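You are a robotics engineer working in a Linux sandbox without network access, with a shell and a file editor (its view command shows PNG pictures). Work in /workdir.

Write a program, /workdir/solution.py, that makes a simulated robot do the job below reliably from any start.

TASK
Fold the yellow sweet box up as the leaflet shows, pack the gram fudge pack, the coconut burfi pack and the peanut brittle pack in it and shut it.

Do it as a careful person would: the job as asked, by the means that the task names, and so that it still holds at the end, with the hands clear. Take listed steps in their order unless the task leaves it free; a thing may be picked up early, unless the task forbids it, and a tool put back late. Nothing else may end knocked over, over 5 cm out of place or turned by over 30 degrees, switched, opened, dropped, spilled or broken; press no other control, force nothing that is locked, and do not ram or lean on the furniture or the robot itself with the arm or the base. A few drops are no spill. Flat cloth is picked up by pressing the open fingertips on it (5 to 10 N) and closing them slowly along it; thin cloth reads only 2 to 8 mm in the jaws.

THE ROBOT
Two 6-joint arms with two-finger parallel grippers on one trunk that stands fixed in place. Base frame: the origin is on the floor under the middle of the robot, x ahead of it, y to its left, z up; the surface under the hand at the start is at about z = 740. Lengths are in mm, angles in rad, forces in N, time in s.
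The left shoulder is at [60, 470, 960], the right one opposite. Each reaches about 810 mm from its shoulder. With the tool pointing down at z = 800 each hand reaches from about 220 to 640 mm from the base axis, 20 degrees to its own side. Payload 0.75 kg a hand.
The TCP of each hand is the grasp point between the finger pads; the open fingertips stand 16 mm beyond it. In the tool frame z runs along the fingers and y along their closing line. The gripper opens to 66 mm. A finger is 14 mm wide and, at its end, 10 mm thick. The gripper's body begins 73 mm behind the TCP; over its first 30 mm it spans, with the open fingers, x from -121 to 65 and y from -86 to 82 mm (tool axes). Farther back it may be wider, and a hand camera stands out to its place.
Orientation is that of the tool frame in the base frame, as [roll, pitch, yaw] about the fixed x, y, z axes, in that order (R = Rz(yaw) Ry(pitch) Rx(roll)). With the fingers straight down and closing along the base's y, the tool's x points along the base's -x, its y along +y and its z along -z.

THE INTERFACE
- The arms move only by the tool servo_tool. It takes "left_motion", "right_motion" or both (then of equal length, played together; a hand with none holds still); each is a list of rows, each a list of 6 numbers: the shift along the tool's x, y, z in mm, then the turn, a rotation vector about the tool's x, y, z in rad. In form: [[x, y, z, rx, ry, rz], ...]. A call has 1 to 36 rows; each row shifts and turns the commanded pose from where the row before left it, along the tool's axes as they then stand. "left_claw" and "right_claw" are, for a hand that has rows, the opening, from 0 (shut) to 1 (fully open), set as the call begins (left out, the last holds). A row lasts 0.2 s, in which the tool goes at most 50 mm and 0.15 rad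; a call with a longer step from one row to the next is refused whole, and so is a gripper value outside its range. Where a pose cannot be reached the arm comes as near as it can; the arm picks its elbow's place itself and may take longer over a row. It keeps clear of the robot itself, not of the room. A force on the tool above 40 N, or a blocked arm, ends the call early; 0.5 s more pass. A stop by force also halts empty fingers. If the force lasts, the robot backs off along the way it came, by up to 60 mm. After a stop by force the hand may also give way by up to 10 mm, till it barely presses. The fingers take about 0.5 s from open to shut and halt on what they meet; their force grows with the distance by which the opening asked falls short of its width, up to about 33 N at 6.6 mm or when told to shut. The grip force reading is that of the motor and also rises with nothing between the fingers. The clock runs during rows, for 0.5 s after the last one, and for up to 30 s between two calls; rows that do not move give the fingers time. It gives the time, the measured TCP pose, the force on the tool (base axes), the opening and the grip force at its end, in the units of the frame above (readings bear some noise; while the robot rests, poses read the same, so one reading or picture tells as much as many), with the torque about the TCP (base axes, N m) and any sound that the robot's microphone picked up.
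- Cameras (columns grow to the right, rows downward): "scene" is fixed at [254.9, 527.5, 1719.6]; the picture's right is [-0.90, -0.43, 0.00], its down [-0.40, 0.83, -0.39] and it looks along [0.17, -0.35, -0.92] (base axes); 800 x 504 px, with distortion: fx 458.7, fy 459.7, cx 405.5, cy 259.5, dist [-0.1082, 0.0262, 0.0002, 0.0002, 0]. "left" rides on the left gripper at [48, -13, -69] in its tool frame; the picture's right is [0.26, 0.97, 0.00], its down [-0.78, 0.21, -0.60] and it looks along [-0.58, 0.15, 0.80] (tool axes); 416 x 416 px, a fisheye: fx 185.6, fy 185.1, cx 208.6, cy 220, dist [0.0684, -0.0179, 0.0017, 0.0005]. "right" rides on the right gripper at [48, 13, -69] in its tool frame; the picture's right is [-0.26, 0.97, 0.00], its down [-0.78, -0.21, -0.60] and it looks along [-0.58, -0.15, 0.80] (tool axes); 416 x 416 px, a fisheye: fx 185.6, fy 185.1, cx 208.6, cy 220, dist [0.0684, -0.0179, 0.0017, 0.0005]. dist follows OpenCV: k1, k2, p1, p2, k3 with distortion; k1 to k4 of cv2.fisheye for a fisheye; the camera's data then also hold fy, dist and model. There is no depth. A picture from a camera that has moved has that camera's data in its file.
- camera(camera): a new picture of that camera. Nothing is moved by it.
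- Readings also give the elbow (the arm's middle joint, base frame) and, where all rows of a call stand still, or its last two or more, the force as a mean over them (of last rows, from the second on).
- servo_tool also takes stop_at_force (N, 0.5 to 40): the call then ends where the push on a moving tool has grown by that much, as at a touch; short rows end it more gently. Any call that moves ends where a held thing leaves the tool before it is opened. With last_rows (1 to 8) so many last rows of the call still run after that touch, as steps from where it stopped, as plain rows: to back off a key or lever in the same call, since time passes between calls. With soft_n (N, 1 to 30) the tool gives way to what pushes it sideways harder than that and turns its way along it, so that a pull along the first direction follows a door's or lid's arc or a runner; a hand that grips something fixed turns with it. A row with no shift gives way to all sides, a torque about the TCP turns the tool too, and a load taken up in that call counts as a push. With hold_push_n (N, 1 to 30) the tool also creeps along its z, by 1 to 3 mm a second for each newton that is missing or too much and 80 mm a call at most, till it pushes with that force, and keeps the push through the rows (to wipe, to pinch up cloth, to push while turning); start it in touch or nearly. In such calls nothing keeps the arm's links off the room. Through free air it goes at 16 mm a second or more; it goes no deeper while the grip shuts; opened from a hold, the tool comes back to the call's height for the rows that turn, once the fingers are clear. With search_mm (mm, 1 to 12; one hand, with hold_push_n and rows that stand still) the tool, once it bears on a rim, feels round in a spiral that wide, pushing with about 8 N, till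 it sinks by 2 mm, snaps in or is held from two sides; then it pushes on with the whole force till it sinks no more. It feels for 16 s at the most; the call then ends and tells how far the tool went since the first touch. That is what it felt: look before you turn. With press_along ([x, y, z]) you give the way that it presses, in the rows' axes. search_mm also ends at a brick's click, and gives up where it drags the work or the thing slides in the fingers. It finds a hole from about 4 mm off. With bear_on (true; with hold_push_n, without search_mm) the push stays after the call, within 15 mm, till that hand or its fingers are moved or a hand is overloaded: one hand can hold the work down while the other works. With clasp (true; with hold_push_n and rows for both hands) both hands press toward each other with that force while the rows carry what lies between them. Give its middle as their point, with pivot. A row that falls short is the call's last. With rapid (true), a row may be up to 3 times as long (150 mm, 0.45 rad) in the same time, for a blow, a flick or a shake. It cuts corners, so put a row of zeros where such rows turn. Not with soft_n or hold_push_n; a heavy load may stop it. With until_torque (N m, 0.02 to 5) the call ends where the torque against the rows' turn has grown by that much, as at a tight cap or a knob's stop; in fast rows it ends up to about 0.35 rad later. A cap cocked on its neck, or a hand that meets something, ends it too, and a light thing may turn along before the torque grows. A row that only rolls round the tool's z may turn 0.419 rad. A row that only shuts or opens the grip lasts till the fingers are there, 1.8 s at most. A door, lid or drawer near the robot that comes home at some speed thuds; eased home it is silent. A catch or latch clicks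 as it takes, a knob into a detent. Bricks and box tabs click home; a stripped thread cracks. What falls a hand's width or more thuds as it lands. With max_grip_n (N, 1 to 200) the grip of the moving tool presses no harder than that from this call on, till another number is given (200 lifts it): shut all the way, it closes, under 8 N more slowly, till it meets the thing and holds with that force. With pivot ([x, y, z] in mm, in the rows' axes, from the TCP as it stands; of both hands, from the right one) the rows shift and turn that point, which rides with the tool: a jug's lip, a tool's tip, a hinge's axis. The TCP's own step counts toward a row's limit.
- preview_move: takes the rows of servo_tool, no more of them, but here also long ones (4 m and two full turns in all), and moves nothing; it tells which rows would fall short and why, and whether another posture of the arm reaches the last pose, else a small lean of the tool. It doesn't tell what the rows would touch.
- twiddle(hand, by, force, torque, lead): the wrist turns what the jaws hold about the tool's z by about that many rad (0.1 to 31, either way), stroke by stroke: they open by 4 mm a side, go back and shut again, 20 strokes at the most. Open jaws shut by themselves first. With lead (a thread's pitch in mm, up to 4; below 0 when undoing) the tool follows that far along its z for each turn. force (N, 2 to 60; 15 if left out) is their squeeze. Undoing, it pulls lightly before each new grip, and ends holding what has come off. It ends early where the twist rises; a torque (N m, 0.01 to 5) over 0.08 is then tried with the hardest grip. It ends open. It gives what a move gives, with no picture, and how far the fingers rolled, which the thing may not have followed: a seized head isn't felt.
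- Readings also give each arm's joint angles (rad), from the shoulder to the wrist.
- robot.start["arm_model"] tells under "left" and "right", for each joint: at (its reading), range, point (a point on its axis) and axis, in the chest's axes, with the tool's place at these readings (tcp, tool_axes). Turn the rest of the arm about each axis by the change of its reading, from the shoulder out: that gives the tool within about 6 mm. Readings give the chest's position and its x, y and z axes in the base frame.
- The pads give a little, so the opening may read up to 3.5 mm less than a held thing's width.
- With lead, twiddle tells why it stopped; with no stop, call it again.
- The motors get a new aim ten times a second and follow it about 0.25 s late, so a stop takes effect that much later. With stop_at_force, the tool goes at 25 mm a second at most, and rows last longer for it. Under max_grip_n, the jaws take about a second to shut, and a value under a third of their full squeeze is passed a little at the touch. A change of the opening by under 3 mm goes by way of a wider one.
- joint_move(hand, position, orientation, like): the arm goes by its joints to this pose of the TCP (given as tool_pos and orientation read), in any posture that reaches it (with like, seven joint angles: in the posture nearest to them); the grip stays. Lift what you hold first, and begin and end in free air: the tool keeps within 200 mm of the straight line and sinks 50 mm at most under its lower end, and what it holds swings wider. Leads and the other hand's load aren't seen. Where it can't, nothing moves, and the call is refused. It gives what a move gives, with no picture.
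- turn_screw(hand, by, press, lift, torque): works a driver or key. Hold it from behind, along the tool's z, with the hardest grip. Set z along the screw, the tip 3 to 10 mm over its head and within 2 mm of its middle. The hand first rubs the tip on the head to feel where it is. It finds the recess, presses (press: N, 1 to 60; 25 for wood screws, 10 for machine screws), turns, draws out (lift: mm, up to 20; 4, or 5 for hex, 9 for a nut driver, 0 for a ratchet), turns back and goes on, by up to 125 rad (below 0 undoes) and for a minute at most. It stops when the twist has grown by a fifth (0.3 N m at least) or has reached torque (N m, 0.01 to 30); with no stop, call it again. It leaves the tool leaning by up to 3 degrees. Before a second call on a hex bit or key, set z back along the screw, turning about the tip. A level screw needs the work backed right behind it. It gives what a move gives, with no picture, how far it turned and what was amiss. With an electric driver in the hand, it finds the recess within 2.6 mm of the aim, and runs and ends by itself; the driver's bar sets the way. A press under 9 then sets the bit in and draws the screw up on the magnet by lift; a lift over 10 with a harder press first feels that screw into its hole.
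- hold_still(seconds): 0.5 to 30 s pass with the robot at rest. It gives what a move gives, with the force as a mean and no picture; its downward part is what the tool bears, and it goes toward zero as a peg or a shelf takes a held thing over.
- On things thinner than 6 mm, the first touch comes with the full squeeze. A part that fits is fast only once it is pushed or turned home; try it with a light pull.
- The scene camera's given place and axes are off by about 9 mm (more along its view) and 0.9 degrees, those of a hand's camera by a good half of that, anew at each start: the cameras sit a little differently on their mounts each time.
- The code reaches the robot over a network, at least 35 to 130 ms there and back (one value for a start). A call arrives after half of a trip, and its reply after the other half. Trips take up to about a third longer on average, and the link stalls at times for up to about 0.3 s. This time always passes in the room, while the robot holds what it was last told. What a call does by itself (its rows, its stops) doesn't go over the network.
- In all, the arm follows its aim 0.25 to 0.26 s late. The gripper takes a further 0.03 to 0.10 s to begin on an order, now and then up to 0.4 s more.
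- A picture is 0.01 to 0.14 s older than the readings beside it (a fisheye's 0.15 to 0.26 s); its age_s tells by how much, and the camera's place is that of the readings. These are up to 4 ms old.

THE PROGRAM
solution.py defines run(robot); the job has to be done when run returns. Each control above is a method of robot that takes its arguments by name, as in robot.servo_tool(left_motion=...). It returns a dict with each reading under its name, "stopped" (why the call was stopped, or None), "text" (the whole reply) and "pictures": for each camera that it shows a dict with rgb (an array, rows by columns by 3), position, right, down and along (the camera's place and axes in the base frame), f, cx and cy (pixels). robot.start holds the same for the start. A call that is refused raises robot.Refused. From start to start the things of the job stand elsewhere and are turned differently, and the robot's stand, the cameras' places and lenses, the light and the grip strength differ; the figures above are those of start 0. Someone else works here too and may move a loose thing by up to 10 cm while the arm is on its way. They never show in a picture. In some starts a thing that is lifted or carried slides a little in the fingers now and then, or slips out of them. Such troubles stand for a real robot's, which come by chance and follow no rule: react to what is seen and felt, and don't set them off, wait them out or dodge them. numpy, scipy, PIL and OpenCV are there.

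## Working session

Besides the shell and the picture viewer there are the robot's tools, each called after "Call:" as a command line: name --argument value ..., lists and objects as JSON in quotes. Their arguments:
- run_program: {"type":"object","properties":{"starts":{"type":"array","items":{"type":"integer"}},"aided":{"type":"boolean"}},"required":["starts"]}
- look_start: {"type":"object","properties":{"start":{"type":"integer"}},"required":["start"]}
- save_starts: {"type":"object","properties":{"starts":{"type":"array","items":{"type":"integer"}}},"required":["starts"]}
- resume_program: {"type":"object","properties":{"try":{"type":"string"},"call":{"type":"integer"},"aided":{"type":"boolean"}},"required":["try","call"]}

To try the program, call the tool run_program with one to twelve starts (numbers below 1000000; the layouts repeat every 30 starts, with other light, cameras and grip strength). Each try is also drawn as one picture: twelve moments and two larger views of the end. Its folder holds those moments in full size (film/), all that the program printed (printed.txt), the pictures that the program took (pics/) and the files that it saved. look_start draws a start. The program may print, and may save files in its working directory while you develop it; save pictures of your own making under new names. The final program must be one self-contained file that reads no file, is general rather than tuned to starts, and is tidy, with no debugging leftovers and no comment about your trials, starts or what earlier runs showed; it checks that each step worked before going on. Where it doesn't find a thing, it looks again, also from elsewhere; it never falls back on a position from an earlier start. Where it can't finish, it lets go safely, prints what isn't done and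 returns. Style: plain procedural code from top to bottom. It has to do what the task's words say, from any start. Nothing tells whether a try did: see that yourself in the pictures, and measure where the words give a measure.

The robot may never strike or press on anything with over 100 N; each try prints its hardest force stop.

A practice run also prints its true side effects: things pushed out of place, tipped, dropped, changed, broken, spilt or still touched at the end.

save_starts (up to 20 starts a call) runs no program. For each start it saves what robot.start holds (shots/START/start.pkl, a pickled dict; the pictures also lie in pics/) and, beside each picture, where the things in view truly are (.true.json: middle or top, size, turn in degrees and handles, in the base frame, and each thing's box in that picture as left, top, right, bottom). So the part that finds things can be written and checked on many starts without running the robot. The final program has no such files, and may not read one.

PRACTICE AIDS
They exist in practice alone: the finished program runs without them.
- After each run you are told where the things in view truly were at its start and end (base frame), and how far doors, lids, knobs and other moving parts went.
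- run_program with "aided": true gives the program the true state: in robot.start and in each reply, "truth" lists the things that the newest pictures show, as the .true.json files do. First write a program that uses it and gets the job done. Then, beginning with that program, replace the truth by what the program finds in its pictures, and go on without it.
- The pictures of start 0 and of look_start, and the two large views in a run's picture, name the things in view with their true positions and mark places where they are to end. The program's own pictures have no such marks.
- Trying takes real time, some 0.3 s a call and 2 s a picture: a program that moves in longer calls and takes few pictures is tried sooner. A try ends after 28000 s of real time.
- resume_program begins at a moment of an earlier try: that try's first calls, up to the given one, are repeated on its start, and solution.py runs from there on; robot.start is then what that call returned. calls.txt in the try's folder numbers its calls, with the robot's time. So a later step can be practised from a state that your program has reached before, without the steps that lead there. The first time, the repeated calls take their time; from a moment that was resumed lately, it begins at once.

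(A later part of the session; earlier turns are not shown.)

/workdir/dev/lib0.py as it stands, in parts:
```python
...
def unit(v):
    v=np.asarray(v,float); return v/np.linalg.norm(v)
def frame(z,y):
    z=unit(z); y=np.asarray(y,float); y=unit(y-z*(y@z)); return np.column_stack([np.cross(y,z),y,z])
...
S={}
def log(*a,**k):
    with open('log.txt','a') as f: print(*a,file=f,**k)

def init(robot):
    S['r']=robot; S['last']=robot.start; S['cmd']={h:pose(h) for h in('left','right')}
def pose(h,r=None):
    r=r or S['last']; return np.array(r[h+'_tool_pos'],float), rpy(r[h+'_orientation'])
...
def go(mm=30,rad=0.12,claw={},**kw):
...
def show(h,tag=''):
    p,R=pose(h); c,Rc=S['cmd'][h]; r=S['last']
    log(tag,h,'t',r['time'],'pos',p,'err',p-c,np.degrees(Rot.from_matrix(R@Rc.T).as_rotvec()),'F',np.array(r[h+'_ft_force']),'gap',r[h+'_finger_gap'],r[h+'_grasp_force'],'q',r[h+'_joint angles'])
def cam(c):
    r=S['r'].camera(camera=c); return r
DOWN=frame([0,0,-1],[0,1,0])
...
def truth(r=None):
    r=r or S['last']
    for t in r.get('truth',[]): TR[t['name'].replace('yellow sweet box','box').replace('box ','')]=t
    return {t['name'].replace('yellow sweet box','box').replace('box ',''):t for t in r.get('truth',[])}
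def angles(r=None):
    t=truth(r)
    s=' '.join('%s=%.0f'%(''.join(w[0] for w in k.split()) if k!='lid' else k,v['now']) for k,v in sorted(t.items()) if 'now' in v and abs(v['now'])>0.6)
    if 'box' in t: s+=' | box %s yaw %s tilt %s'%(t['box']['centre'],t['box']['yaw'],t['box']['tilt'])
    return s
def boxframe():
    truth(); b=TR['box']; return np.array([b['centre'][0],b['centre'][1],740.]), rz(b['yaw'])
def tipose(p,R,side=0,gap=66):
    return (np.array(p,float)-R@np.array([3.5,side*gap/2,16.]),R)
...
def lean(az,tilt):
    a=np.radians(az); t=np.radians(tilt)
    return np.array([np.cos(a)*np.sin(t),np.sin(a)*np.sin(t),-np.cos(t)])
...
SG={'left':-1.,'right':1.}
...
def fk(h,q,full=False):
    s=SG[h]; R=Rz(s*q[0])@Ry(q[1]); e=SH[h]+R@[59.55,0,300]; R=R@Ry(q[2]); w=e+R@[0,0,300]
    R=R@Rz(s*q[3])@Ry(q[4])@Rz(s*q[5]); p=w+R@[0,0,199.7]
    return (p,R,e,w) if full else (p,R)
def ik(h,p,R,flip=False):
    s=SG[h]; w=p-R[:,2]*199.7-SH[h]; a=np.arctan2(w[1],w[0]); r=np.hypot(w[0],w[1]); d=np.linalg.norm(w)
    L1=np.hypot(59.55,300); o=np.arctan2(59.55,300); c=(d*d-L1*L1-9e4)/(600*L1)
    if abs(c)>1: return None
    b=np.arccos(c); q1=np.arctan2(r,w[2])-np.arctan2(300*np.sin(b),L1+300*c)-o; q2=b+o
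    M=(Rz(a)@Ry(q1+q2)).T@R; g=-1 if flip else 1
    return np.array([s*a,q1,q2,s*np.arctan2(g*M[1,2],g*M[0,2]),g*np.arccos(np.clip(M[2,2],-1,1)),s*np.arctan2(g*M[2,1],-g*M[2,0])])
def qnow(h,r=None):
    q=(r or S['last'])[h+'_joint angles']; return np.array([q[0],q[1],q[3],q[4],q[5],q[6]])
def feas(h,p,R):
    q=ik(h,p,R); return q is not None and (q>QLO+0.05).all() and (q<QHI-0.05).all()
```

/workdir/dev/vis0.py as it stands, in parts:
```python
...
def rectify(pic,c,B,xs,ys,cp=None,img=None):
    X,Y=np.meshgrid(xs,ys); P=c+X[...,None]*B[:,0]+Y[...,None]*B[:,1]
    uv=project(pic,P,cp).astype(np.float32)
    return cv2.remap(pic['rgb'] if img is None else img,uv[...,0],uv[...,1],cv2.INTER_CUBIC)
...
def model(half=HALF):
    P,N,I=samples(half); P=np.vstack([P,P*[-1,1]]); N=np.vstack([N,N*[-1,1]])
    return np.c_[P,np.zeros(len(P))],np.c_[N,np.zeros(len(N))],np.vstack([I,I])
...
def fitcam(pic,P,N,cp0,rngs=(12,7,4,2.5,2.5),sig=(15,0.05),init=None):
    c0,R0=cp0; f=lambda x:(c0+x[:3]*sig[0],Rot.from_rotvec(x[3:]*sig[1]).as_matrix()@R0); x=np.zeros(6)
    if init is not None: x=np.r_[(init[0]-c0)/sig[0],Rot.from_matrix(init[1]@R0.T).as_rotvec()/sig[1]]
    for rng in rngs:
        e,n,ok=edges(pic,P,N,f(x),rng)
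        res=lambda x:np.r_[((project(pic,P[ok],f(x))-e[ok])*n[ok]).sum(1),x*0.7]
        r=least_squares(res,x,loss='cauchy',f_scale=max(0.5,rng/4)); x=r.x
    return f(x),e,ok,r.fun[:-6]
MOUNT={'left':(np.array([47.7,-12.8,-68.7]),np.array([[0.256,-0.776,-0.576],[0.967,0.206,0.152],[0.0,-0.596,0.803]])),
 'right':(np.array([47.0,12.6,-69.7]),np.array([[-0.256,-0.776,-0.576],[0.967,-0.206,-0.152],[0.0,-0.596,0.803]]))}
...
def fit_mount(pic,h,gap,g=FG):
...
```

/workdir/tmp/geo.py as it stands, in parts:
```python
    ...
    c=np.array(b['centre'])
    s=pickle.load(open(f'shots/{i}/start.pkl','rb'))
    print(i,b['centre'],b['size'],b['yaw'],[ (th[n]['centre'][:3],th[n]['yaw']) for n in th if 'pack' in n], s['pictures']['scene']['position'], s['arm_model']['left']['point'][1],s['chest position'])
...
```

```bash
cd /workdir
cat > dev/lib1.py <<'E'
def mul(a,b): return (a[0]+a[1]@b[0],a[1]@b[1])
def inv(a): return (-a[1].T@a[0],a[1].T)
ERR={h:(np.zeros(3),np.eye(3)) for h in SG}; MT={}
def mounts(start):
    s=pickle.load(open('/workdir/shots/%d/start.pkl'%start,'rb')) if isinstance(start,int) else start
    for h in SG: MT[h]=fit_mount(s['pictures'][h],h,66)[0]
def tpose(h): return mul(pose(h),ERR[h])
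def calib(h,sel=None):
    r=cam(h); pic=r['pictures'][h]; truth(r); c,B=boxframe(); c=c+[0,0,1.5]; P,N,I=model()
    k=np.ones(len(P),bool) if sel is None else sel(P)
    cp,e,ok,res=fitcam(pic,c+P[k]@B.T,N[k]@B.T,mul(tpose(h),MT[h]),rngs=(20,12,7,4,2.5,2.5))
    ERR[h]=mul(inv(pose(h)),mul(cp,inv(MT[h]))); log('calib',h,ok.sum(),round(np.median(abs(res)),2),ERR[h][0],np.degrees(Rot.from_matrix(ERR[h][1]).as_rotvec()))
def gt(**kw):
    for h in SG:
        if h in kw:
            t=kw[h] if isinstance(kw[h],list) else [kw[h]]
            kw[h]=[mul((np.array(p,float),R),inv(ERR[h])) for p,R in t]
    return go(**kw)
def at(p,R,off=(0,0,16)): return (np.array(p,float)-R@np.array(off,float),R)
def tpt(h,off=(0,0,16)):
    p,R=tpose(h); return p+R@np.array(off,float)
def btip(h,off=(0,0,16)):
    c,B=boxframe(); return B.T@(tpt(h,off)-c)
E
cat > dev/e4.py <<'E'
def run(robot):
    init(robot); mounts(robot.start)
    go(left=([350,380,1000],DOWN),right=([300,-100,1000],DOWN))
    truth(cam('scene'))
    c,B=boxframe(); W=lambda x,y,z: c+B@np.array([x,y,z])
    Rr=frame(lean(67,40),[-1,0.4,0])
    go(right=tipose(W(60,30,60),Rr),claw={'right':0}); 
    go(right=tipose(W(60,30,-25),Rr),mm=10); show('right')
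    c,B=boxframe()
    Rl=frame([0,0,-1],-B[:,0]); O=(0,-10,16)
    gt(left=at(W(-156,92,60),Rl,O)); calib('left',lambda P:P[:,0]<100)
    gt(left=at(W(-155,92,20),Rl,O),claw={'left':0}); log(btip('left',O))
    for z in range(10,-6,-2):
        r=gt(left=at(W(-155,92,z),Rl,O)); log(z,btip('left',O),r['left_ft_force'])
        if r['left_ft_force'][2]>9: break
    for x in range(-152,-143,2):
        r=gt(left=at(W(x,92,z+1.5),Rl,O)); log(x,btip('left',O),r['left_ft_force'],angles())
    cam('left')
    for a in list(range(5,50,5))+list(range(50,131,10)):
        t=np.radians(a); L=57-6
        r=gt(left=at(W(-94-L*np.cos(t),92,z+1.5+min(57*np.sin(t),40)),Rl,O)); log(a,btip('left',O),r['left_ft_force'],angles())
    cam('scene')
    r=gt(left=at(W(-150,92,42),Rl,O),mm=10); log(angles())
    for i in range(3): robot.hold_still(seconds=10); log(angles(go(left=S['cmd']['left'])))
E
cat dev/lib0.py dev/vis0.py dev/lib1.py dev/e4.py > solution.py; cat > lastlog <<'E'
#!/bin/bash
d=$(ls -d /workdir/runs/* | sort -V | tail -1); cut -c1-${1:-200} $d/log.txt; tail -8 $d/printed.txt
E
chmod +x lastlog
```

```text
(no output)
```

Call:
run_program --starts '[28]' --aided true

```text
start 28: the program ran to its end; ended at 72 s after 46 calls; force stops 0; side effects: sweet box is still touched; picture: runs/008_start28/film.png
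truly, at the start (base frame, mm): yellow sweet box middle [342.0, 204.0, 741.0], turned -71.0 degrees; gram fudge pack middle [558.0, -57.0, 753.0], turned 117.0 degrees; yellow sweet box inside top [345.0, 205.0, 742.0], turned -71.0 degrees; coconut burfi pack middle [489.0, -88.0, 753.0], turned 112.0 degrees; peanut brittle pack middle [421.0, -119.0, 753.0], turned 116.0 degrees; yellow sweet box right inner wall middle [410.0, 5.0, 741.0], turned to 0.0 degrees (shut 90.0, open 0.0); yellow sweet box right wall top middle [398.0, 41.0, 741.0], turned to 0.0 degrees (shut 90.0, open 0.0); yellow sweet box right front ear middle [290.0, 58.0, 741.0], turned to -0.0 degrees (shut 90.0, open 0.0); yellow sweet box right outer wall middle [385.0, 78.0, 741.0], turned to 0.0 degrees (shut 90.0, open 0.0); small steel tray middle [489.0, -88.0, 744.0], turned 115.0 degrees; yellow sweet box back wall middle [434.0, 236.0, 741.0], turned to -0.0 degrees (shut 90.0, open 0.0); yellow sweet box right back ear middle [472.0, 120.0, 741.0], turned to 0.0 degrees (shut 90.0, open 0.0); yellow sweet box front wall middle [250.0, 172.0, 741.0], turned to 0.0 degrees (shut 90.0, open 0.0); yellow sweet box left outer wall middle [298.0, 330.0, 741.0], turned to -0.0 degrees (shut 90.0, open 0.0); yellow sweet box left back ear middle [393.0, 351.0, 741.0], turned to 0.0 degrees (shut 90.0, open 0.0); yellow sweet box left front ear middle [211.0, 288.0, 741.0], turned to -0.0 degrees (shut 90.0, open 0.0)
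truly, at the end (base frame, mm): yellow sweet box middle [350.0, 214.0, 741.0], turned -72.0 degrees; gram fudge pack middle [558.0, -57.0, 753.0], turned 117.0 degrees; yellow sweet box inside top [354.0, 215.0, 742.0], turned -72.0 degrees; coconut burfi pack middle [489.0, -88.0, 753.0], turned 112.0 degrees; peanut brittle pack middle [421.0, -119.0, 753.0], turned 116.0 degrees; yellow sweet box left back ear middle [404.0, 359.0, 748.0], turned to 13.6 degrees (shut 90.0, open 0.0); yellow sweet box right outer wall middle [392.0, 87.0, 741.0], turned to 0.0 degrees (shut 90.0, open 0.0); yellow sweet box back wall middle [443.0, 244.0, 741.0], turned to 0.0 degrees (shut 90.0, open 0.0); yellow sweet box right back ear middle [479.0, 128.0, 741.0], turned to 0.1 degrees (shut 90.0, open 0.0); yellow sweet box left wall top middle [296.0, 378.0, 741.0], turned to -0.0 degrees (shut 90.0, open 0.0); yellow sweet box left outer wall middle [309.0, 341.0, 741.0], turned to 0.0 degrees (shut 90.0, open 0.0); yellow sweet box left inner wall middle [284.0, 414.0, 741.0], turned to -0.0 degrees (shut 90.0, open 0.0); yellow sweet box right wall top middle [404.0, 50.0, 741.0], turned to -0.0 degrees (shut 90.0, open 0.0); yellow sweet box left lid wing middle [499.0, 383.0, 741.0], turned to 0.1 degrees (shut 90.0, open 0.0); yellow sweet box front wall middle [258.0, 183.0, 741.0], turned to 0.1 degrees (shut 90.0, open 0.0); yellow sweet box right front ear middle [297.0, 68.0, 741.0], turned to 0.0 degrees (shut 90.0, open 0.0)
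truly, parts that move: yellow sweet box right inner wall turns from 90 (shut) to 0 (open) degrees: 0 at the start, 0 to 0 on the way, 0 at the end; yellow sweet box right wall top turns from 90 (shut) to 0 (open) degrees: 0 at the start, 0 to 0 on the way, -0 at the end; yellow sweet box right front ear turns from 90 (shut) to 0 (open) degrees: -0 at the start, -0 to -0 on the way, 0 at the end; yellow sweet box right outer wall turns from 90 (shut) to 0 (open) degrees: 0 at the start, 0 to 0.1 on the way, 0 at the end; yellow sweet box back wall turns from 90 (shut) to 0 (open) degrees: -0 at the start, -0 to -0 on the way, 0 at the end; yellow sweet box right back ear turns from 90 (shut) to 0 (open) degrees: 0 at the start, 0 to 0.1 on the way, 0.1 at the end; yellow sweet box front wall turns from 90 (shut) to 0 (open) degrees: 0 at the start, 0 to 0.1 on the way, 0.1 at the end; yellow sweet box left outer wall turns from 90 (shut) to 0 (open) degrees: -0 at the start, -0 to 0.1 on the way, 0 at the end
```

```bash
cd /workdir; ./lastlog
```

```text
 right t 7.9 pos [391.7 158.8 757.9] err [ 4.8  8.7 28.4] [ 1.9 -1.3 -0.1] F [ -8.2 -13.2  17.2] gap 0.1 24.2 q [1.068, 1.176, 0.0, 0.787, 0.141, 0.449, -0.223]
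calib left 84 0.21 [ 2.  -1.9 -3.1] [ 2.  -0.8 -4.3]
[-153.2   89.5   22.6]
10 [-152.7   89.8   13. ] [-5.2, 1.7, 3.2]
8 [-152.6   89.9   10.6] [-5.7, 2.1, 4.0]
6 [-152.4   90.2    8.6] [-5.1, 1.6, 4.6]
4 [-152.2   90.1    7.3] [-5.0, 1.9, 3.8]
2 [-152.3   90.1    4.7] [-6.1, 1.4, 3.1]
0 [-152.1   90.1    2.8] [-4.6, 1.8, 3.9]
-2 [-152.1   90.2    2.7] [-6.9, 2.1, 11.0]
-152 [-152.    90.4    2.7] [-8.9, 5.8, 7.2]  | box [347.0, 215.0, 741.0] yaw -71.0 tilt 0
-150 [-150.4   90.8    2.9] [-11.7, 6.9, 10.6]  | box [347.0, 215.0, 741.0] yaw -71.0 tilt 0
-148 [-150.4   91.     2.8] [-12.5, 8.4, 10.6]  | box [347.0, 215.0, 741.0] yaw -71.0 tilt 0
-146 [-150.3   91.1    2.8] [-12.7, 10.2, 11.6]  | box [347.0, 215.0, 741.0] yaw -71.0 tilt 0
-144 [-148.9   91.5    2.8] [-12.0, 11.1, 8.7]  | box [347.0, 215.0, 741.0] yaw -71.0 tilt 0
5 [-147.8   91.3    3. ] [-5.4, 8.0, -0.4]  | box [347.0, 216.0, 741.0] yaw -71.0 tilt 0
10 [-148.9   91.2    3.3] [0.4, 6.5, -6.3] lbe=1 | box [347.0, 215.0, 741.0] yaw -71.0 tilt 0
15 [-149.1   90.2    6.2] [2.1, 7.8, -7.3] lbe=4 | box [347.0, 215.0, 741.0] yaw -71.0 tilt 0
20 [-148.4   90.2   11.2] [1.6, 7.1, -5.9] lbe=9 | box [347.0, 215.0, 741.0] yaw -71.0 tilt 0
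25 [-147.2   90.    15.9] [1.2, 6.7, -6.9] lbe=14 | box [347.0, 215.0, 741.0] yaw -71.0 tilt 0
30 [-145.9   90.3   20.5] [-0.1, 8.8, -5.4] lbe=19 | box [347.0, 215.0, 741.0] yaw -71.0 tilt 0
35 [-144.    90.2   25. ] [-1.8, 9.4, -4.5] lbe=24 | box [347.0, 215.0, 741.0] yaw -71.0 tilt 0
40 [-142.1   90.1   29. ] [-0.8, 10.2, -3.9] lbe=28 | box [347.0, 215.0, 741.0] yaw -71.0 tilt 0
45 [-140.    90.4   32.8] [-1.9, 10.7, -2.6] lbe=32 | box [347.0, 215.0, 741.0] yaw -71.0 tilt 0
50 [-138.4   90.8   34.3] [-5.1, 12.1, 1.0] lbe=34 | box [347.0, 215.0, 741.0] yaw -71.0 tilt 0
60 [-135.5   92.5   37.3] [-7.2, 16.0, 5.1] lbe=37 | box [349.0, 214.0, 741.0] yaw -71.0 tilt 0
70 [-116.8   87.    42.3] [-7.4, 2.5, 2.8] lbe=14 | box [350.0, 213.0, 741.0] yaw -72.0 tilt 0
80 [-106.6   86.7   42.4] [-7.2, 2.6, 2.2] lbe=14 | box [350.0, 213.0, 741.0] yaw -72.0 tilt 0
90 [-97.5  87.1  43.1] [-7.4, 3.5, 1.4] lbe=14 | box [350.0, 213.0, 741.0] yaw -72.0 tilt 0
100 [-89.1  87.7  42.5] [-7.9, 4.4, 1.2] lbe=14 | box [350.0, 213.0, 741.0] yaw -72.0 tilt 0
110 [-80.8  86.9  43. ] [-7.4, 4.3, 1.3] lbe=14 | box [350.0, 213.0, 741.0] yaw -72.0 tilt 0
120 [-72.4  87.9  43.3] [-7.3, 3.8, 1.5] lbe=14 | box [350.0, 213.0, 741.0] yaw -72.0 tilt 0
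130 [-65.   88.3  42.3] [-8.8, 3.8, 2.7] lbe=14 | box [350.0, 213.0, 741.0] yaw -72.0 tilt 0
lbe=14 | box [350.0, 213.0, 741.0] yaw -72.0 tilt 0
lbe=14 | box [350.0, 214.0, 741.0] yaw -72.0 tilt 0
lbe=14 | box [350.0, 214.0, 741.0] yaw -72.0 tilt 0
lbe=14 | box [350.0, 214.0, 741.0] yaw -72.0 tilt 0
```

```bash
cd /workdir
cat > tmp/t.py <<'E'
exec(open('dev/lib0.py').read()); exec(open('dev/vis0.py').read())
ims=[]; k=4.5
for i in range(30):
    s=pickle.load(open(f'shots/{i}/start.pkl','rb'))
    xs=np.arange(900,-500,-k); ys=np.arange(950,50,-k)
    im=rectify(s['pictures']['scene'],np.array([0,0,740.]),np.array([[0,1,0],[1,0,0],[0,0,1.]]),xs,ys).copy()
    px=lambda x,y:(int((900-y)/k),int((950-x)/k))
    cv2.circle(im,px(60,-470),int(760/k),(255,0,0),1); cv2.circle(im,px(60,-470),int(600/k),(255,100,100),1);cv2.circle(im,px(60,470),int(600/k),(0,255,255),1); cv2.circle(im,px(60,470),int(200/k),(0,255,255),1)
    cv2.line(im,px(200,900),px(200,-500),(255,255,255),1)
    cv2.putText(im,str(i),(3,15),0,0.5,(255,255,255),1); ims.append(im)
cv2.imwrite('tmp/a.png',np.vstack([np.hstack(ims[i:i+5]) for i in range(0,30,5)])[:,:,::-1])
E
python3 tmp/t.py
```

```text
(no output)
```

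View /workdir/tmp/a.png

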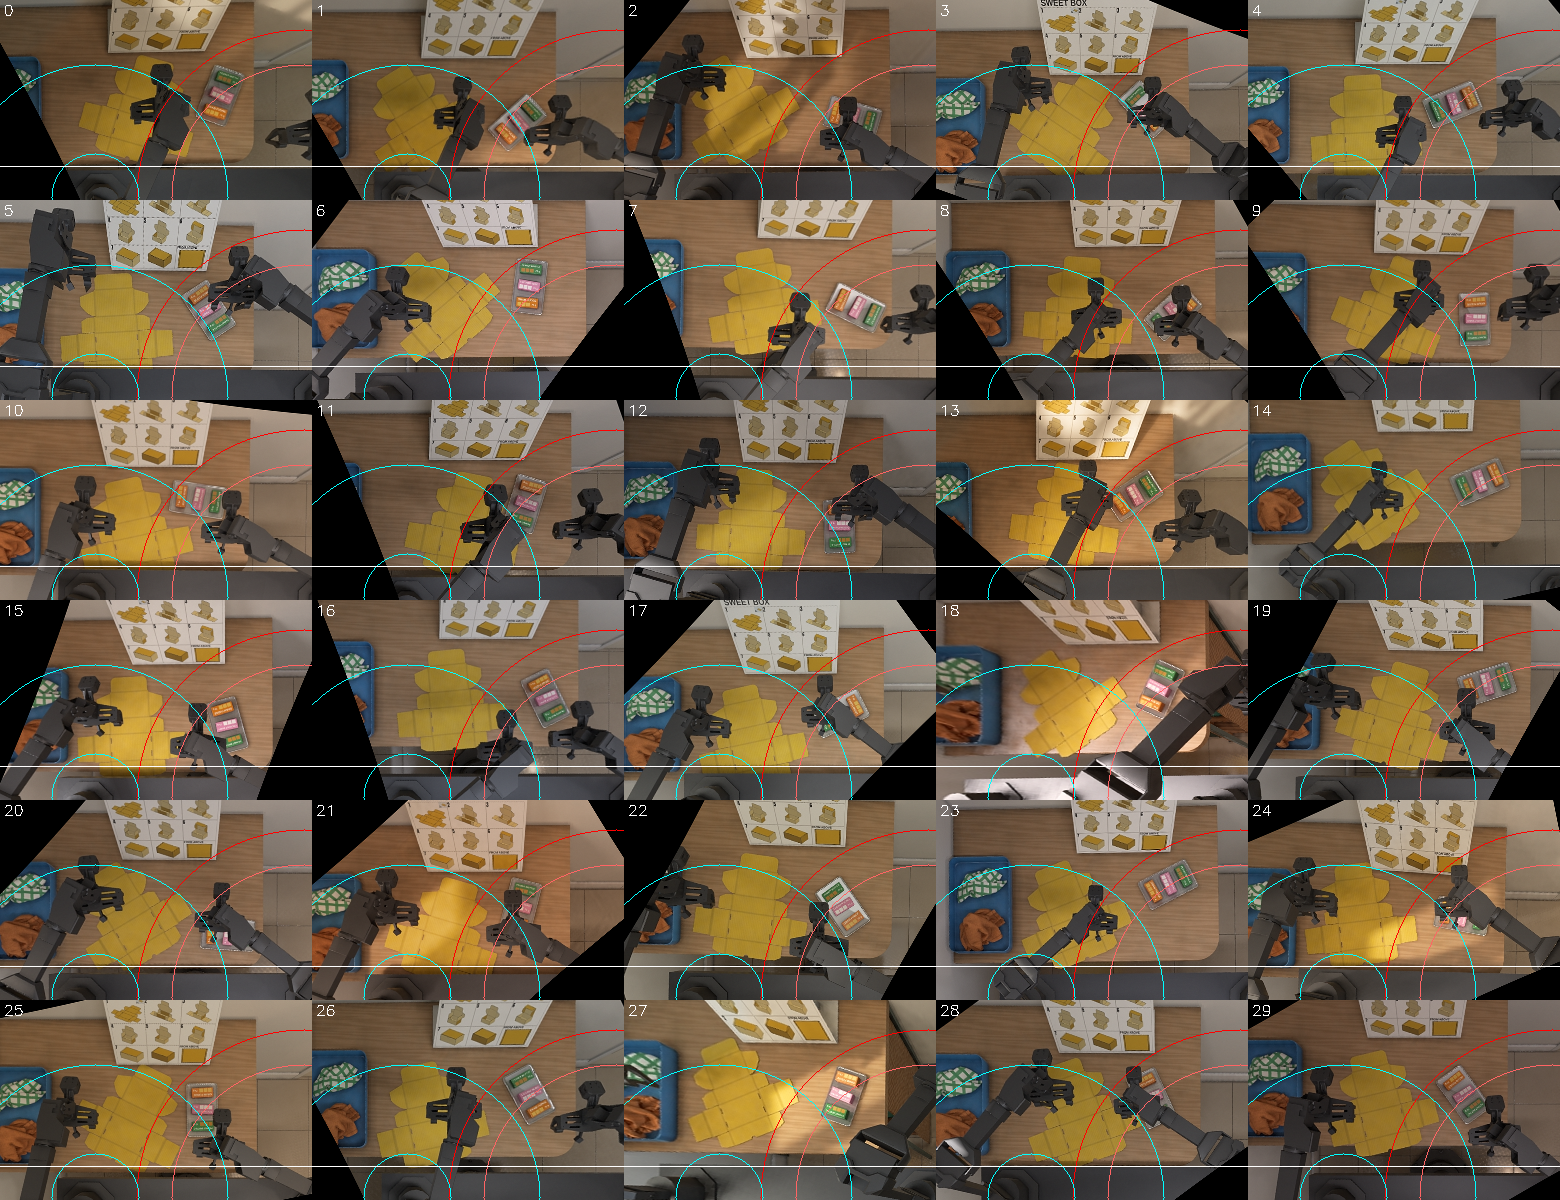

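```bash
cd /workdir; cat > dev/e5.py <<'E'
def run(robot):
    init(robot); rng=np.random.default_rng(1)
    go(left=([350,380,1000],DOWN),right=([300,-100,1000],DOWN))
    truth(cam('scene'))
    c,B=boxframe(); out=[]
    for h,n in(('left',36),('right',14)):
        k=0
        while k<n:
            if h=='left':
                p=np.array([rng.uniform(300,520),rng.uniform(c[1]-130,c[1]+200),rng.uniform(830,920)]); z=lean(rng.uniform(0,360),rng.uniform(0,45))
            else:
                p=np.array([rng.uniform(280,450),rng.uniform(c[1]-300,c[1]-50),rng.uniform(850,920)]); z=lean(rng.uniform(20,130),rng.uniform(0,55))
            a=rng.uniform(0,6.28); R=frame(z,[np.cos(a),np.sin(a),0]); q=ik(h,p,R)
            if not feas(h,p,R) or q[4]<0.25 or abs(q[5])>2.5 or abs(q[3])>1.3: continue
            w=fk(h,q,True)[3]; cp=mul((p,R),MOUNT[h])
            if w[0]<230 or w[0]>600 or (p+R@[-121,0,-100])[0]>590 or unit(c+B[:,1]*50-cp[0])@cp[1][:,2]<0.75: continue
            q0=ik(h,*S['cmd'][h]); m=int(np.abs(q-q0).max()/0.09)+2
            pts=[fk(h,q0+(q-q0)*i/m) for i in range(1,m+1)]
            if min(x[0][2] for x in pts)<815: continue
            r=go(**{h:pts},mm=49,rad=0.149); r=robot.hold_still(seconds=0.5); S['last']=r
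            pic=cam(h)['pictures'][h]; k+=1
            out.append(dict(h=h,pic=pic,qc=q,q0=q0,q=qnow(h),pose=pose(h),F=r[h+'_ft_force'],M=r[h+'_moment'],box=(c,B)))
        if h=='left':
            q=ik(h,np.array([330,560,1000.]),DOWN); q0=ik(h,*S['cmd'][h]); go(left=[fk(h,q0+(q-q0)*i/30) for i in range(1,31)])
    pickle.dump((robot.start['pictures'],out),open('out.pkl','wb'))
E
cat dev/lib0.py dev/vis0.py dev/lib1.py dev/e5.py > solution.py
```

```text
(no output)
```

Call:
run_program --starts '[28,8,6]' --aided true

```text
start 28: the program ran to its end; ended at 272 s after 156 calls; force stops 0; side effects: none; picture: runs/009_start28/film.png
truly, at the start (base frame, mm): yellow sweet box middle [342.0, 204.0, 741.0], turned -71.0 degrees; gram fudge pack middle [558.0, -57.0, 753.0], turned 117.0 degrees; yellow sweet box inside top [345.0, 205.0, 742.0], turned -71.0 degrees; coconut burfi pack middle [489.0, -88.0, 753.0], turned 112.0 degrees; peanut brittle pack middle [421.0, -119.0, 753.0], turned 116.0 degrees; yellow sweet box right inner wall middle [410.0, 5.0, 741.0], turned to 0.0 degrees (shut 90.0, open 0.0); yellow sweet box right wall top middle [398.0, 41.0, 741.0], turned to 0.0 degrees (shut 90.0, open 0.0); yellow sweet box right front ear middle [290.0, 58.0, 741.0], turned to -0.0 degrees (shut 90.0, open 0.0); yellow sweet box right outer wall middle [385.0, 78.0, 741.0], turned to 0.0 degrees (shut 90.0, open 0.0); small steel tray middle [489.0, -88.0, 744.0], turned 115.0 degrees; yellow sweet box back wall middle [434.0, 236.0, 741.0], turned to -0.0 degrees (shut 90.0, open 0.0); yellow sweet box right back ear middle [472.0, 120.0, 741.0], turned to 0.0 degrees (shut 90.0, open 0.0); yellow sweet box front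 wall middle [250.0, 172.0, 741.0], turned to 0.0 degrees (shut 90.0, open 0.0); yellow sweet box left outer wall middle [298.0, 330.0, 741.0], turned to -0.0 degrees (shut 90.0, open 0.0); yellow sweet box left back ear middle [393.0, 351.0, 741.0], turned to 0.0 degrees (shut 90.0, open 0.0); yellow sweet box left front ear middle [211.0, 288.0, 741.0], turned to -0.0 degrees (shut 90.0, open 0.0)
truly, at the end (base frame, mm): yellow sweet box middle [342.0, 204.0, 741.0], turned -71.0 degrees; gram fudge pack middle [558.0, -57.0, 753.0], turned 117.0 degrees; yellow sweet box inside top [345.0, 205.0, 742.0], turned -71.0 degrees; coconut burfi pack middle [489.0, -88.0, 753.0], turned 112.0 degrees; peanut brittle pack middle [421.0, -119.0, 753.0], turned 116.0 degrees; yellow sweet box right outer wall middle [385.0, 78.0, 741.0], turned to 0.0 degrees (shut 90.0, open 0.0); yellow sweet box right wall top middle [398.0, 41.0, 741.0], turned to 0.0 degrees (shut 90.0, open 0.0); yellow sweet box right front ear middle [290.0, 58.0, 741.0], turned to -0.0 degrees (shut 90.0, open 0.0); yellow sweet box right inner wall middle [410.0, 5.0, 741.0], turned to 0.0 degrees (shut 90.0, open 0.0); yellow sweet box right back ear middle [472.0, 120.0, 741.0], turned to 0.0 degrees (shut 90.0, open 0.0); yellow sweet box front wall middle [250.0, 172.0, 741.0], turned to 0.0 degrees (shut 90.0, open 0.0); yellow sweet box back wall middle [434.0, 236.0, 741.0], turned to -0.0 degrees (shut 90.0, open 0.0); small steel tray middle [489.0, -88.0, 744.0], turned 115.0 degrees; yellow sweet box right lid wing middle [563.0, 159.0, 741.0], turned to 0.0 degrees (shut 90.0, open 0.0); orange t-shirt middle [339.0, 762.0, 778.0]; yellow sweet box left inner wall middle [273.0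, 404.0, 741.0], turned to 0.0 degrees (shut 90.0, open 0.0)
truly, parts that move: yellow sweet box right inner wall turns from 90 (shut) to 0 (open) degrees: 0 at the start, 0 to 0 on the way, 0 at the end; yellow sweet box right wall top turns from 90 (shut) to 0 (open) degrees: 0 at the start, 0 to 0 on the way, 0 at the end; yellow sweet box right front ear turns from 90 (shut) to 0 (open) degrees: -0 at the start, -0 to -0 on the way, -0 at the end; yellow sweet box right outer wall turns from 90 (shut) to 0 (open) degrees: 0 at the start, 0 to 0 on the way, 0 at the end; yellow sweet box back wall turns from 90 (shut) to 0 (open) degrees: -0 at the start, -0 to -0 on the way, -0 at the end; yellow sweet box right back ear turns from 90 (shut) to 0 (open) degrees: 0 at the start, 0 to 0 on the way, 0 at the end; yellow sweet box front wall turns from 90 (shut) to 0 (open) degrees: 0 at the start, 0 to 0 on the way, 0 at the end; yellow sweet box left outer wall turns from 90 (shut) to 0 (open) degrees: -0 at the start, -0 to -0 on the way, -0 at the end

start 8: the program ran to its end; ended at 282 s after 159 calls; force stops 0; side effects: none; picture: runs/009_start8/film.png
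truly, at the start (base frame, mm): yellow sweet box middle [369.0, 272.0, 741.0], turned -95.0 degrees; gram fudge pack middle [483.0, -215.0, 753.0], turned 44.0 degrees; yellow sweet box inside top [373.0, 271.0, 742.0], turned -95.0 degrees; coconut burfi pack middle [433.0, -160.0, 753.0], turned 39.0 degrees; peanut brittle pack middle [382.0, -104.0, 753.0], turned 43.0 degrees; yellow sweet box right outer wall middle [358.0, 139.0, 741.0], turned to 0.0 degrees (shut 90.0, open 0.0); yellow sweet box right wall top middle [355.0, 100.0, 741.0], turned to 0.0 degrees (shut 90.0, open 0.0); yellow sweet box right back ear middle [455.0, 143.0, 741.0], turned to 0.0 degrees (shut 90.0, open 0.0); yellow sweet box right front ear middle [263.0, 158.0, 741.0], turned to -0.0 degrees (shut 90.0, open 0.0); small steel tray middle [433.0, -160.0, 744.0], turned 42.0 degrees; yellow sweet box back wall middle [466.0, 264.0, 741.0], turned to -0.0 degrees (shut 90.0, open 0.0); yellow sweet box right inner wall middle [352.0, 61.0, 741.0], turned to 0.0 degrees (shut 90.0, open 0.0); yellow sweet box front wall middle [272.0, 280.0, 741.0], turned to 0.0 degrees (shut 90.0, open 0.0); yellow sweet box right lid wing middle [553.0, 142.0, 741.0], turned to 0.0 degrees (shut 90.0, open 0.0); yellow sweet box lid middle [562.0, 256.0, 741.0], turned to -0.0 degrees (shut 90.0, open 0.0); yellow sweet box left outer wall middle [380.0, 405.0, 741.0], turned to -0.0 degrees (shut 90.0, open 0.0)
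truly, at the end (base frame, mm): yellow sweet box middle [369.0, 272.0, 741.0], turned -95.0 degrees; gram fudge pack middle [483.0, -215.0, 753.0], turned 44.0 degrees; yellow sweet box inside top [373.0, 271.0, 742.0], turned -95.0 degrees; coconut burfi pack middle [433.0, -160.0, 753.0], turned 39.0 degrees; peanut brittle pack middle [382.0, -104.0, 753.0], turned 43.0 degrees; yellow sweet box right inner wall middle [352.0, 61.0, 741.0], turned to 0.0 degrees (shut 90.0, open 0.0); yellow sweet box right wall top middle [355.0, 100.0, 741.0], turned to 0.0 degrees (shut 90.0, open 0.0); yellow sweet box right outer wall middle [358.0, 139.0, 741.0], turned to 0.0 degrees (shut 90.0, open 0.0); yellow sweet box right front ear middle [263.0, 158.0, 741.0], turned to -0.0 degrees (shut 90.0, open 0.0); yellow sweet box right back ear middle [455.0, 143.0, 741.0], turned to 0.0 degrees (shut 90.0, open 0.0); orange t-shirt middle [388.0, 712.0, 778.0]; yellow sweet box left inner wall middle [386.0, 482.0, 741.0], turned to 0.0 degrees (shut 90.0, open 0.0); small steel tray middle [433.0, -160.0, 744.0], turned 42.0 degrees; yellow sweet box right lid wing middle [553.0, 142.0, 741.0], turned to 0.0 degrees (shut 90.0, open 0.0); yellow sweet box front wall middle [272.0, 280.0, 741.0], turned to 0.0 degrees (shut 90.0, open 0.0); yellow sweet box left wall top middle [383.0, 444.0, 741.0], turned to 0.0 degrees (shut 90.0, open 0.0)
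truly, parts that move: yellow sweet box right outer wall turns from 90 (shut) to 0 (open) degrees: 0 at the start, 0 to 0 on the way, 0 at the end; yellow sweet box right wall top turns from 90 (shut) to 0 (open) degrees: 0 at the start, 0 to 0 on the way, 0 at the end; yellow sweet box right back ear turns from 90 (shut) to 0 (open) degrees: 0 at the start, 0 to 0 on the way, 0 at the end; yellow sweet box right front ear turns from 90 (shut) to 0 (open) degrees: -0 at the start, -0 to -0 on the way, -0 at the end; yellow sweet box back wall turns from 90 (shut) to 0 (open) degrees: -0 at the start, -0 to -0 on the way, -0 at the end; yellow sweet box right inner wall turns from 90 (shut) to 0 (open) degrees: 0 at the start, 0 to 0 on the way, 0 at the end; yellow sweet box front wall turns from 90 (shut) to 0 (open) degrees: 0 at the start, 0 to 0 on the way, 0 at the end; yellow sweet box right lid wing turns from 90 (shut) to 0 (open) degrees: 0 at the start, 0 to 0 on the way, 0 at the end

start 6: the program ran to its end; ended at 260 s after 156 calls; force stops 0; side effects: none; picture: runs/009_start6/film.png
truly, at the start (base frame, mm): yellow sweet box middle [422.0, 254.0, 741.0], turned -50.0 degrees; gram fudge pack middle [482.0, -92.0, 753.0], turned -95.0 degrees; yellow sweet box inside top [425.0, 257.0, 742.0], turned -50.0 degrees; coconut burfi pack middle [557.0, -101.0, 753.0], turned -100.0 degrees; peanut brittle pack middle [631.0, -110.0, 753.0], turned -96.0 degrees; yellow sweet box front wall middle [347.0, 192.0, 741.0], turned to 0.0 degrees (shut 90.0, open 0.0); yellow sweet box left front ear middle [270.0, 286.0, 741.0], turned to -0.0 degrees (shut 90.0, open 0.0); yellow sweet box right front ear middle [426.0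, 99.0, 741.0], turned to -0.0 degrees (shut 90.0, open 0.0); yellow sweet box left outer wall middle [336.0, 357.0, 741.0], turned to -0.0 degrees (shut 90.0, open 0.0); yellow sweet box right outer wall middle [508.0, 152.0, 741.0], turned to 0.0 degrees (shut 90.0, open 0.0); yellow sweet box back wall middle [497.0, 317.0, 741.0], turned to -0.0 degrees (shut 90.0, open 0.0); yellow sweet box left wall top middle [311.0, 386.0, 741.0], turned to 0.0 degrees (shut 90.0, open 0.0); yellow sweet box right wall top middle [533.0, 122.0, 741.0], turned to 0.0 degrees (shut 90.0, open 0.0); yellow sweet box left back ear middle [418.0, 409.0, 741.0], turned to 0.0 degrees (shut 90.0, open 0.0); yellow sweet box right back ear middle [574.0, 222.0, 741.0], turned to 0.0 degrees (shut 90.0, open 0.0); yellow sweet box left inner wall middle [287.0, 416.0, 741.0], turned to 0.0 degrees (shut 90.0, open 0.0)
truly, at the end (base frame, mm): yellow sweet box middle [422.0, 254.0, 741.0], turned -50.0 degrees; gram fudge pack middle [482.0, -92.0, 753.0], turned -95.0 degrees; yellow sweet box inside top [425.0, 257.0, 742.0], turned -50.0 degrees; coconut burfi pack middle [557.0, -101.0, 753.0], turned -100.0 degrees; peanut brittle pack middle [631.0, -110.0, 753.0], turned -96.0 degrees; yellow sweet box right front ear middle [426.0, 99.0, 741.0], turned to -0.0 degrees (shut 90.0, open 0.0); yellow sweet box right wall top middle [533.0, 122.0, 741.0], turned to 0.0 degrees (shut 90.0, open 0.0); yellow sweet box front wall middle [347.0, 192.0, 741.0], turned to 0.0 degrees (shut 90.0, open 0.0); yellow sweet box right outer wall middle [508.0, 152.0, 741.0], turned to 0.0 degrees (shut 90.0, open 0.0); yellow sweet box right inner wall middle [557.0, 92.0, 741.0], turned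 to 0.0 degrees (shut 90.0, open 0.0); small steel tray middle [557.0, -101.0, 744.0], turned -97.0 degrees; orange t-shirt middle [389.0, 712.0, 778.0]; yellow sweet box left inner wall middle [287.0, 416.0, 741.0], turned to 0.0 degrees (shut 90.0, open 0.0); yellow sweet box left wall top middle [311.0, 386.0, 741.0], turned to 0.0 degrees (shut 90.0, open 0.0); yellow sweet box left back ear middle [418.0, 409.0, 741.0], turned to 0.0 degrees (shut 90.0, open 0.0); yellow sweet box right back ear middle [574.0, 222.0, 741.0], turned to 0.0 degrees (shut 90.0, open 0.0)
truly, parts that move: yellow sweet box front wall turns from 90 (shut) to 0 (open) degrees: 0 at the start, 0 to 0 on the way, 0 at the end; yellow sweet box left front ear turns from 90 (shut) to 0 (open) degrees: -0 at the start, -0 to -0 on the way, -0 at the end; yellow sweet box right front ear turns from 90 (shut) to 0 (open) degrees: -0 at the start, -0 to -0 on the way, -0 at the end; yellow sweet box left outer wall turns from 90 (shut) to 0 (open) degrees: -0 at the start, -0 to -0 on the way, -0 at the end; yellow sweet box right outer wall turns from 90 (shut) to 0 (open) degrees: 0 at the start, 0 to 0 on the way, 0 at the end; yellow sweet box back wall turns from 90 (shut) to 0 (open) degrees: -0 at the start, -0 to -0 on the way, -0 at the end; yellow sweet box left wall top turns from 90 (shut) to 0 (open) degrees: 0 at the start, 0 to 0 on the way, 0 at the end; yellow sweet box right wall top turns from 90 (shut) to 0 (open) degrees: 0 at the start, 0 to 0 on the way, 0 at the end
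```

```bash
cd /workdir; ls runs
```

```text
003_start0
004_start28
005_start28
006_start28
007_start28
008_start28
009_start28
009_start6
009_start8
```

```bash
cd /workdir; cat > tmp/c1.py <<'E'
exec(open('dev/lib0.py').read()); exec(open('dev/vis0.py').read()); exec(open('dev/lib1.py').read())
P,N,I=model(); ALL={}
for st in(28,8,6):
    pics,out=pickle.load(open(f'runs/009_start{st}/out.pkl','rb'))
    for h in SG:
        mt=fit_mount(pics[h],h,66)[0]; D=[]
        for o in out:
            if o['h']!=h: continue
            c,B=o['box']; c=c+[0,0,1.5]
            cp,e,ok,res=fitcam(o['pic'],c+P@B.T,N@B.T,mul(o['pose'],mt),rngs=(25,16,10,6,4,2.5,2.5))
            if ok.sum()<50 or np.median(abs(res))>0.35: continue
            o=dict(o); o['T']=mul(cp,inv(mt)); o['q']=ik(h,*o['pose']); o['qt']=ik(h,*o['T']); o['n']=ok.sum(); del o['pic']
            if o['qt'] is not None and o['q'] is not None: D.append(o)
        ALL[st,h]=D
pickle.dump(ALL,open('tmp/cal.pkl','wb'))
E
python3 tmp/c1.py; cat > tmp/c2.py <<'E'
exec(open('dev/lib0.py').read()); exec(open('dev/vis0.py').read()); exec(open('dev/lib1.py').read())
ALL=pickle.load(open('tmp/cal.pkl','rb')); np.set_printoptions(precision=2)
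for k,D in ALL.items():
    d=np.degrees([o['qt']-o['q'] for o in D]); print(k,len(D),d.mean(0),d.std(0))
D=ALL[8,'left']
for o in D[:24]: print(o['q'],np.sign(o['qc']-o['q0']).astype(int),np.degrees(o['qt']-o['q']),np.degrees(o['q']-o['qc']))
E
python3 tmp/c2.py
```

```text
(28, 'left') 36 [-0.21 -0.99  1.71  1.85 -2.5   2.67] [0.23 0.41 0.81 0.33 0.59 0.54]
(28, 'right') 13 [ 1.12  0.13  0.35 -1.91 -1.44 -4.05] [0.28 0.31 0.71 2.06 0.8  2.13]
(8, 'left') 36 [-0.02 -0.13  0.55  0.36 -0.85  0.31] [0.15 0.23 0.29 0.35 0.4  0.46]
(8, 'right') 14 [ 0.52  0.57 -0.92 -1.65  0.69 -1.63] [0.13 0.12 0.34 0.75 0.4  0.75]
(6, 'left') 35 [ 2.2   0.14  0.36 -5.1  -1.27 -0.71] [0.44 0.65 0.9  1.32 0.96 1.54]
(6, 'right') 14 [ 0.46  0.59 -0.83 -1.22  0.11 -0.85] [0.07 0.19 0.42 0.27 0.39 0.36]
[ 0.81  0.37  1.66 -0.2   1.43 -0.8 ] [ 1  1 -1 -1  1 -1] [ 0.12 -0.13  0.67  0.21 -1.07  0.69] [-0.08 -0.59  0.24 -0.06 -0.11  0.29]
[ 0.25  0.49  1.49 -0.12  1.22 -1.47] [-1  1 -1  1 -1 -1] [ 0.02 -0.54  0.89  0.44 -1.12  0.51] [ 0.08 -0.44  0.16  0.4   0.36 -0.2 ]
[0.56 0.33 1.92 0.85 0.86 0.29] [ 1 -1  1  1 -1  1] [-0.08 -0.19  0.7   0.48 -0.74 -0.2 ] [-0.2   1.48 -0.62 -0.22  0.4  -0.12]
[ 0.55  0.32  1.87 -0.58  0.62 -1.18] [-1  1 -1 -1 -1 -1] [ 0.06 -0.27  0.75 -0.13 -1.08  0.98] [0.07 0.61 0.22 0.43 0.06 0.15]
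[ 0.73  0.69  1.07 -0.29  1.45  1.22] [ 1  1 -1  1  1  1] [ 0.07 -0.56  1.07  0.02 -0.73  0.66] [-0.16 -0.14 -0.36 -0.    0.23 -0.38]
[ 0.66  0.46  1.63 -0.16  0.92  1.8 ] [-1 -1  1  1 -1  1] [-0.01 -0.3   0.65  0.14 -0.52  0.61] [ 0.02  1.48 -0.37  0.14  0.28 -0.73]
[0.08 0.07 2.33 0.67 0.92 0.78] [-1 -1  1  1  1 -1] [-0.15  0.19  0.1   0.18 -0.43  0.21] [ 0.14  1.04 -0.39  0.52  0.06 -0.58]
[ 0.56  0.62  1.35 -0.2   1.07 -2.4 ] [ 1  1 -1 -1  1 -1] [-0.03 -0.24  0.58  0.6  -0.66  0.3 ] [-0.17 -0.45  0.09  0.08  0.08  0.31]
[0.6  1.02 0.64 0.06 2.   1.93] [ 1  1 -1  1  1  1] [ 0.14 -0.04  0.49 -0.02 -0.24  0.45] [-0.07  0.15 -0.96  0.02  0.4  -0.29]
[-0.04  0.46  1.58  0.52  1.18 -2.3 ] [-1 -1  1  1 -1 -1] [-0.15 -0.29  0.66  0.94 -0.68 -0.09] [ 0.09  1.98 -0.65  0.36  0.76 -0.16]
[ 0.37  0.51  1.6   0.06  1.18 -0.38] [ 1  1  1 -1  1  1] [ 0.07 -0.35  0.84  0.24 -1.21  0.56] [ 0.02 -0.54 -0.33  0.21  0.02 -0.05]
[-0.03  0.23  2.1   0.56  0.88 -1.08] [-1 -1  1  1 -1 -1] [ 0.14 -0.47  0.71  0.56 -1.03  0.37] [ 0.31  1.17 -0.18  0.58  0.36 -0.01]
[ 0.53  0.08  2.29  0.28  0.52 -1.39] [ 1 -1  1 -1 -1 -1] [-0.04  0.05  0.45  1.04 -1.15 -0.34] [-0.15  0.99 -0.4   0.27  0.33  0.09]
[ 0.37  0.38  1.7  -0.23  1.27 -1.46] [-1  1 -1 -1  1 -1] [ 0.01 -0.2   0.52  0.39 -0.89  0.51] [ 0.14 -0.53  0.08  0.52 -0.1  -0.2 ]
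[0.35 0.72 1.44 0.21 1.71 0.44] [-1  1 -1  1  1  1] [ 0.02  0.19  0.01  0.01 -0.35  0.26] [ 0.27 -0.5  -0.09 -0.04 -0.08 -0.18]
[0.42 0.48 1.66 0.01 1.02 0.75] [ 1 -1  1 -1 -1  1] [ 0.14 -0.15  0.52 -0.13 -0.79  0.75] [-0.17  1.57 -0.36  0.4   0.34 -0.37]
[ 0.39  0.14  2.23  0.31  0.77 -0.57] [-1 -1  1  1 -1 -1] [-0.4   0.04  0.62  0.91 -1.24 -0.77] [ 0.01  0.94 -0.42  0.12  0.4   0.01]
[0.55 0.23 2.08 0.24 0.91 0.5 ] [ 1  1 -1 -1  1  1] [-0.02  0.17  0.14 -0.09 -0.61  0.53] [-0.11 -0.9   0.47  0.08 -0.43 -0.25]
[ 0.3   0.23  2.06  0.01  0.88 -0.77] [-1 -1 -1 -1 -1 -1] [-0.08 -0.14  0.59  0.47 -1.11  0.23] [-0.16  0.36  0.17  0.92  0.32 -0.91]
[ 0.56  0.04  2.24  0.08  0.64 -0.92] [ 1 -1  1  1 -1 -1] [-0.06  0.06  0.6   0.5  -1.48  0.11] [-0.4   1.   -0.45  0.44  0.49 -0.48]
[ 0.6   0.01  2.35  0.14  0.48 -0.56] [ 1 -1  1  1 -1  1] [ 0.11 -0.01  0.68  0.25 -1.51  0.5 ] [-0.39  0.79 -0.22  0.47  0.3  -0.77]
[ 0.26  0.31  1.9  -0.01  0.87 -1.53] [-1  1 -1 -1  1 -1] [-0.03 -0.29  0.7   0.58 -1.12  0.27] [ 0.09 -0.81  0.42  0.72 -0.08 -0.37]
[ 0.53  0.14  1.97 -0.19  1.17 -2.04] [ 1 -1  1 -1  1 -1] [-0.26  0.08  0.19  0.69 -0.52 -0.05] [-0.3   1.13 -0.42  0.18 -0.15  0.22]
[ 0.13 -0.1   2.54  0.47  0.38  0.02] [-1 -1  1  1 -1  1] [-0.14  0.32  0.31  1.19 -1.13 -0.74] [-0.12  0.89 -0.22  1.66  0.24 -1.49]
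```

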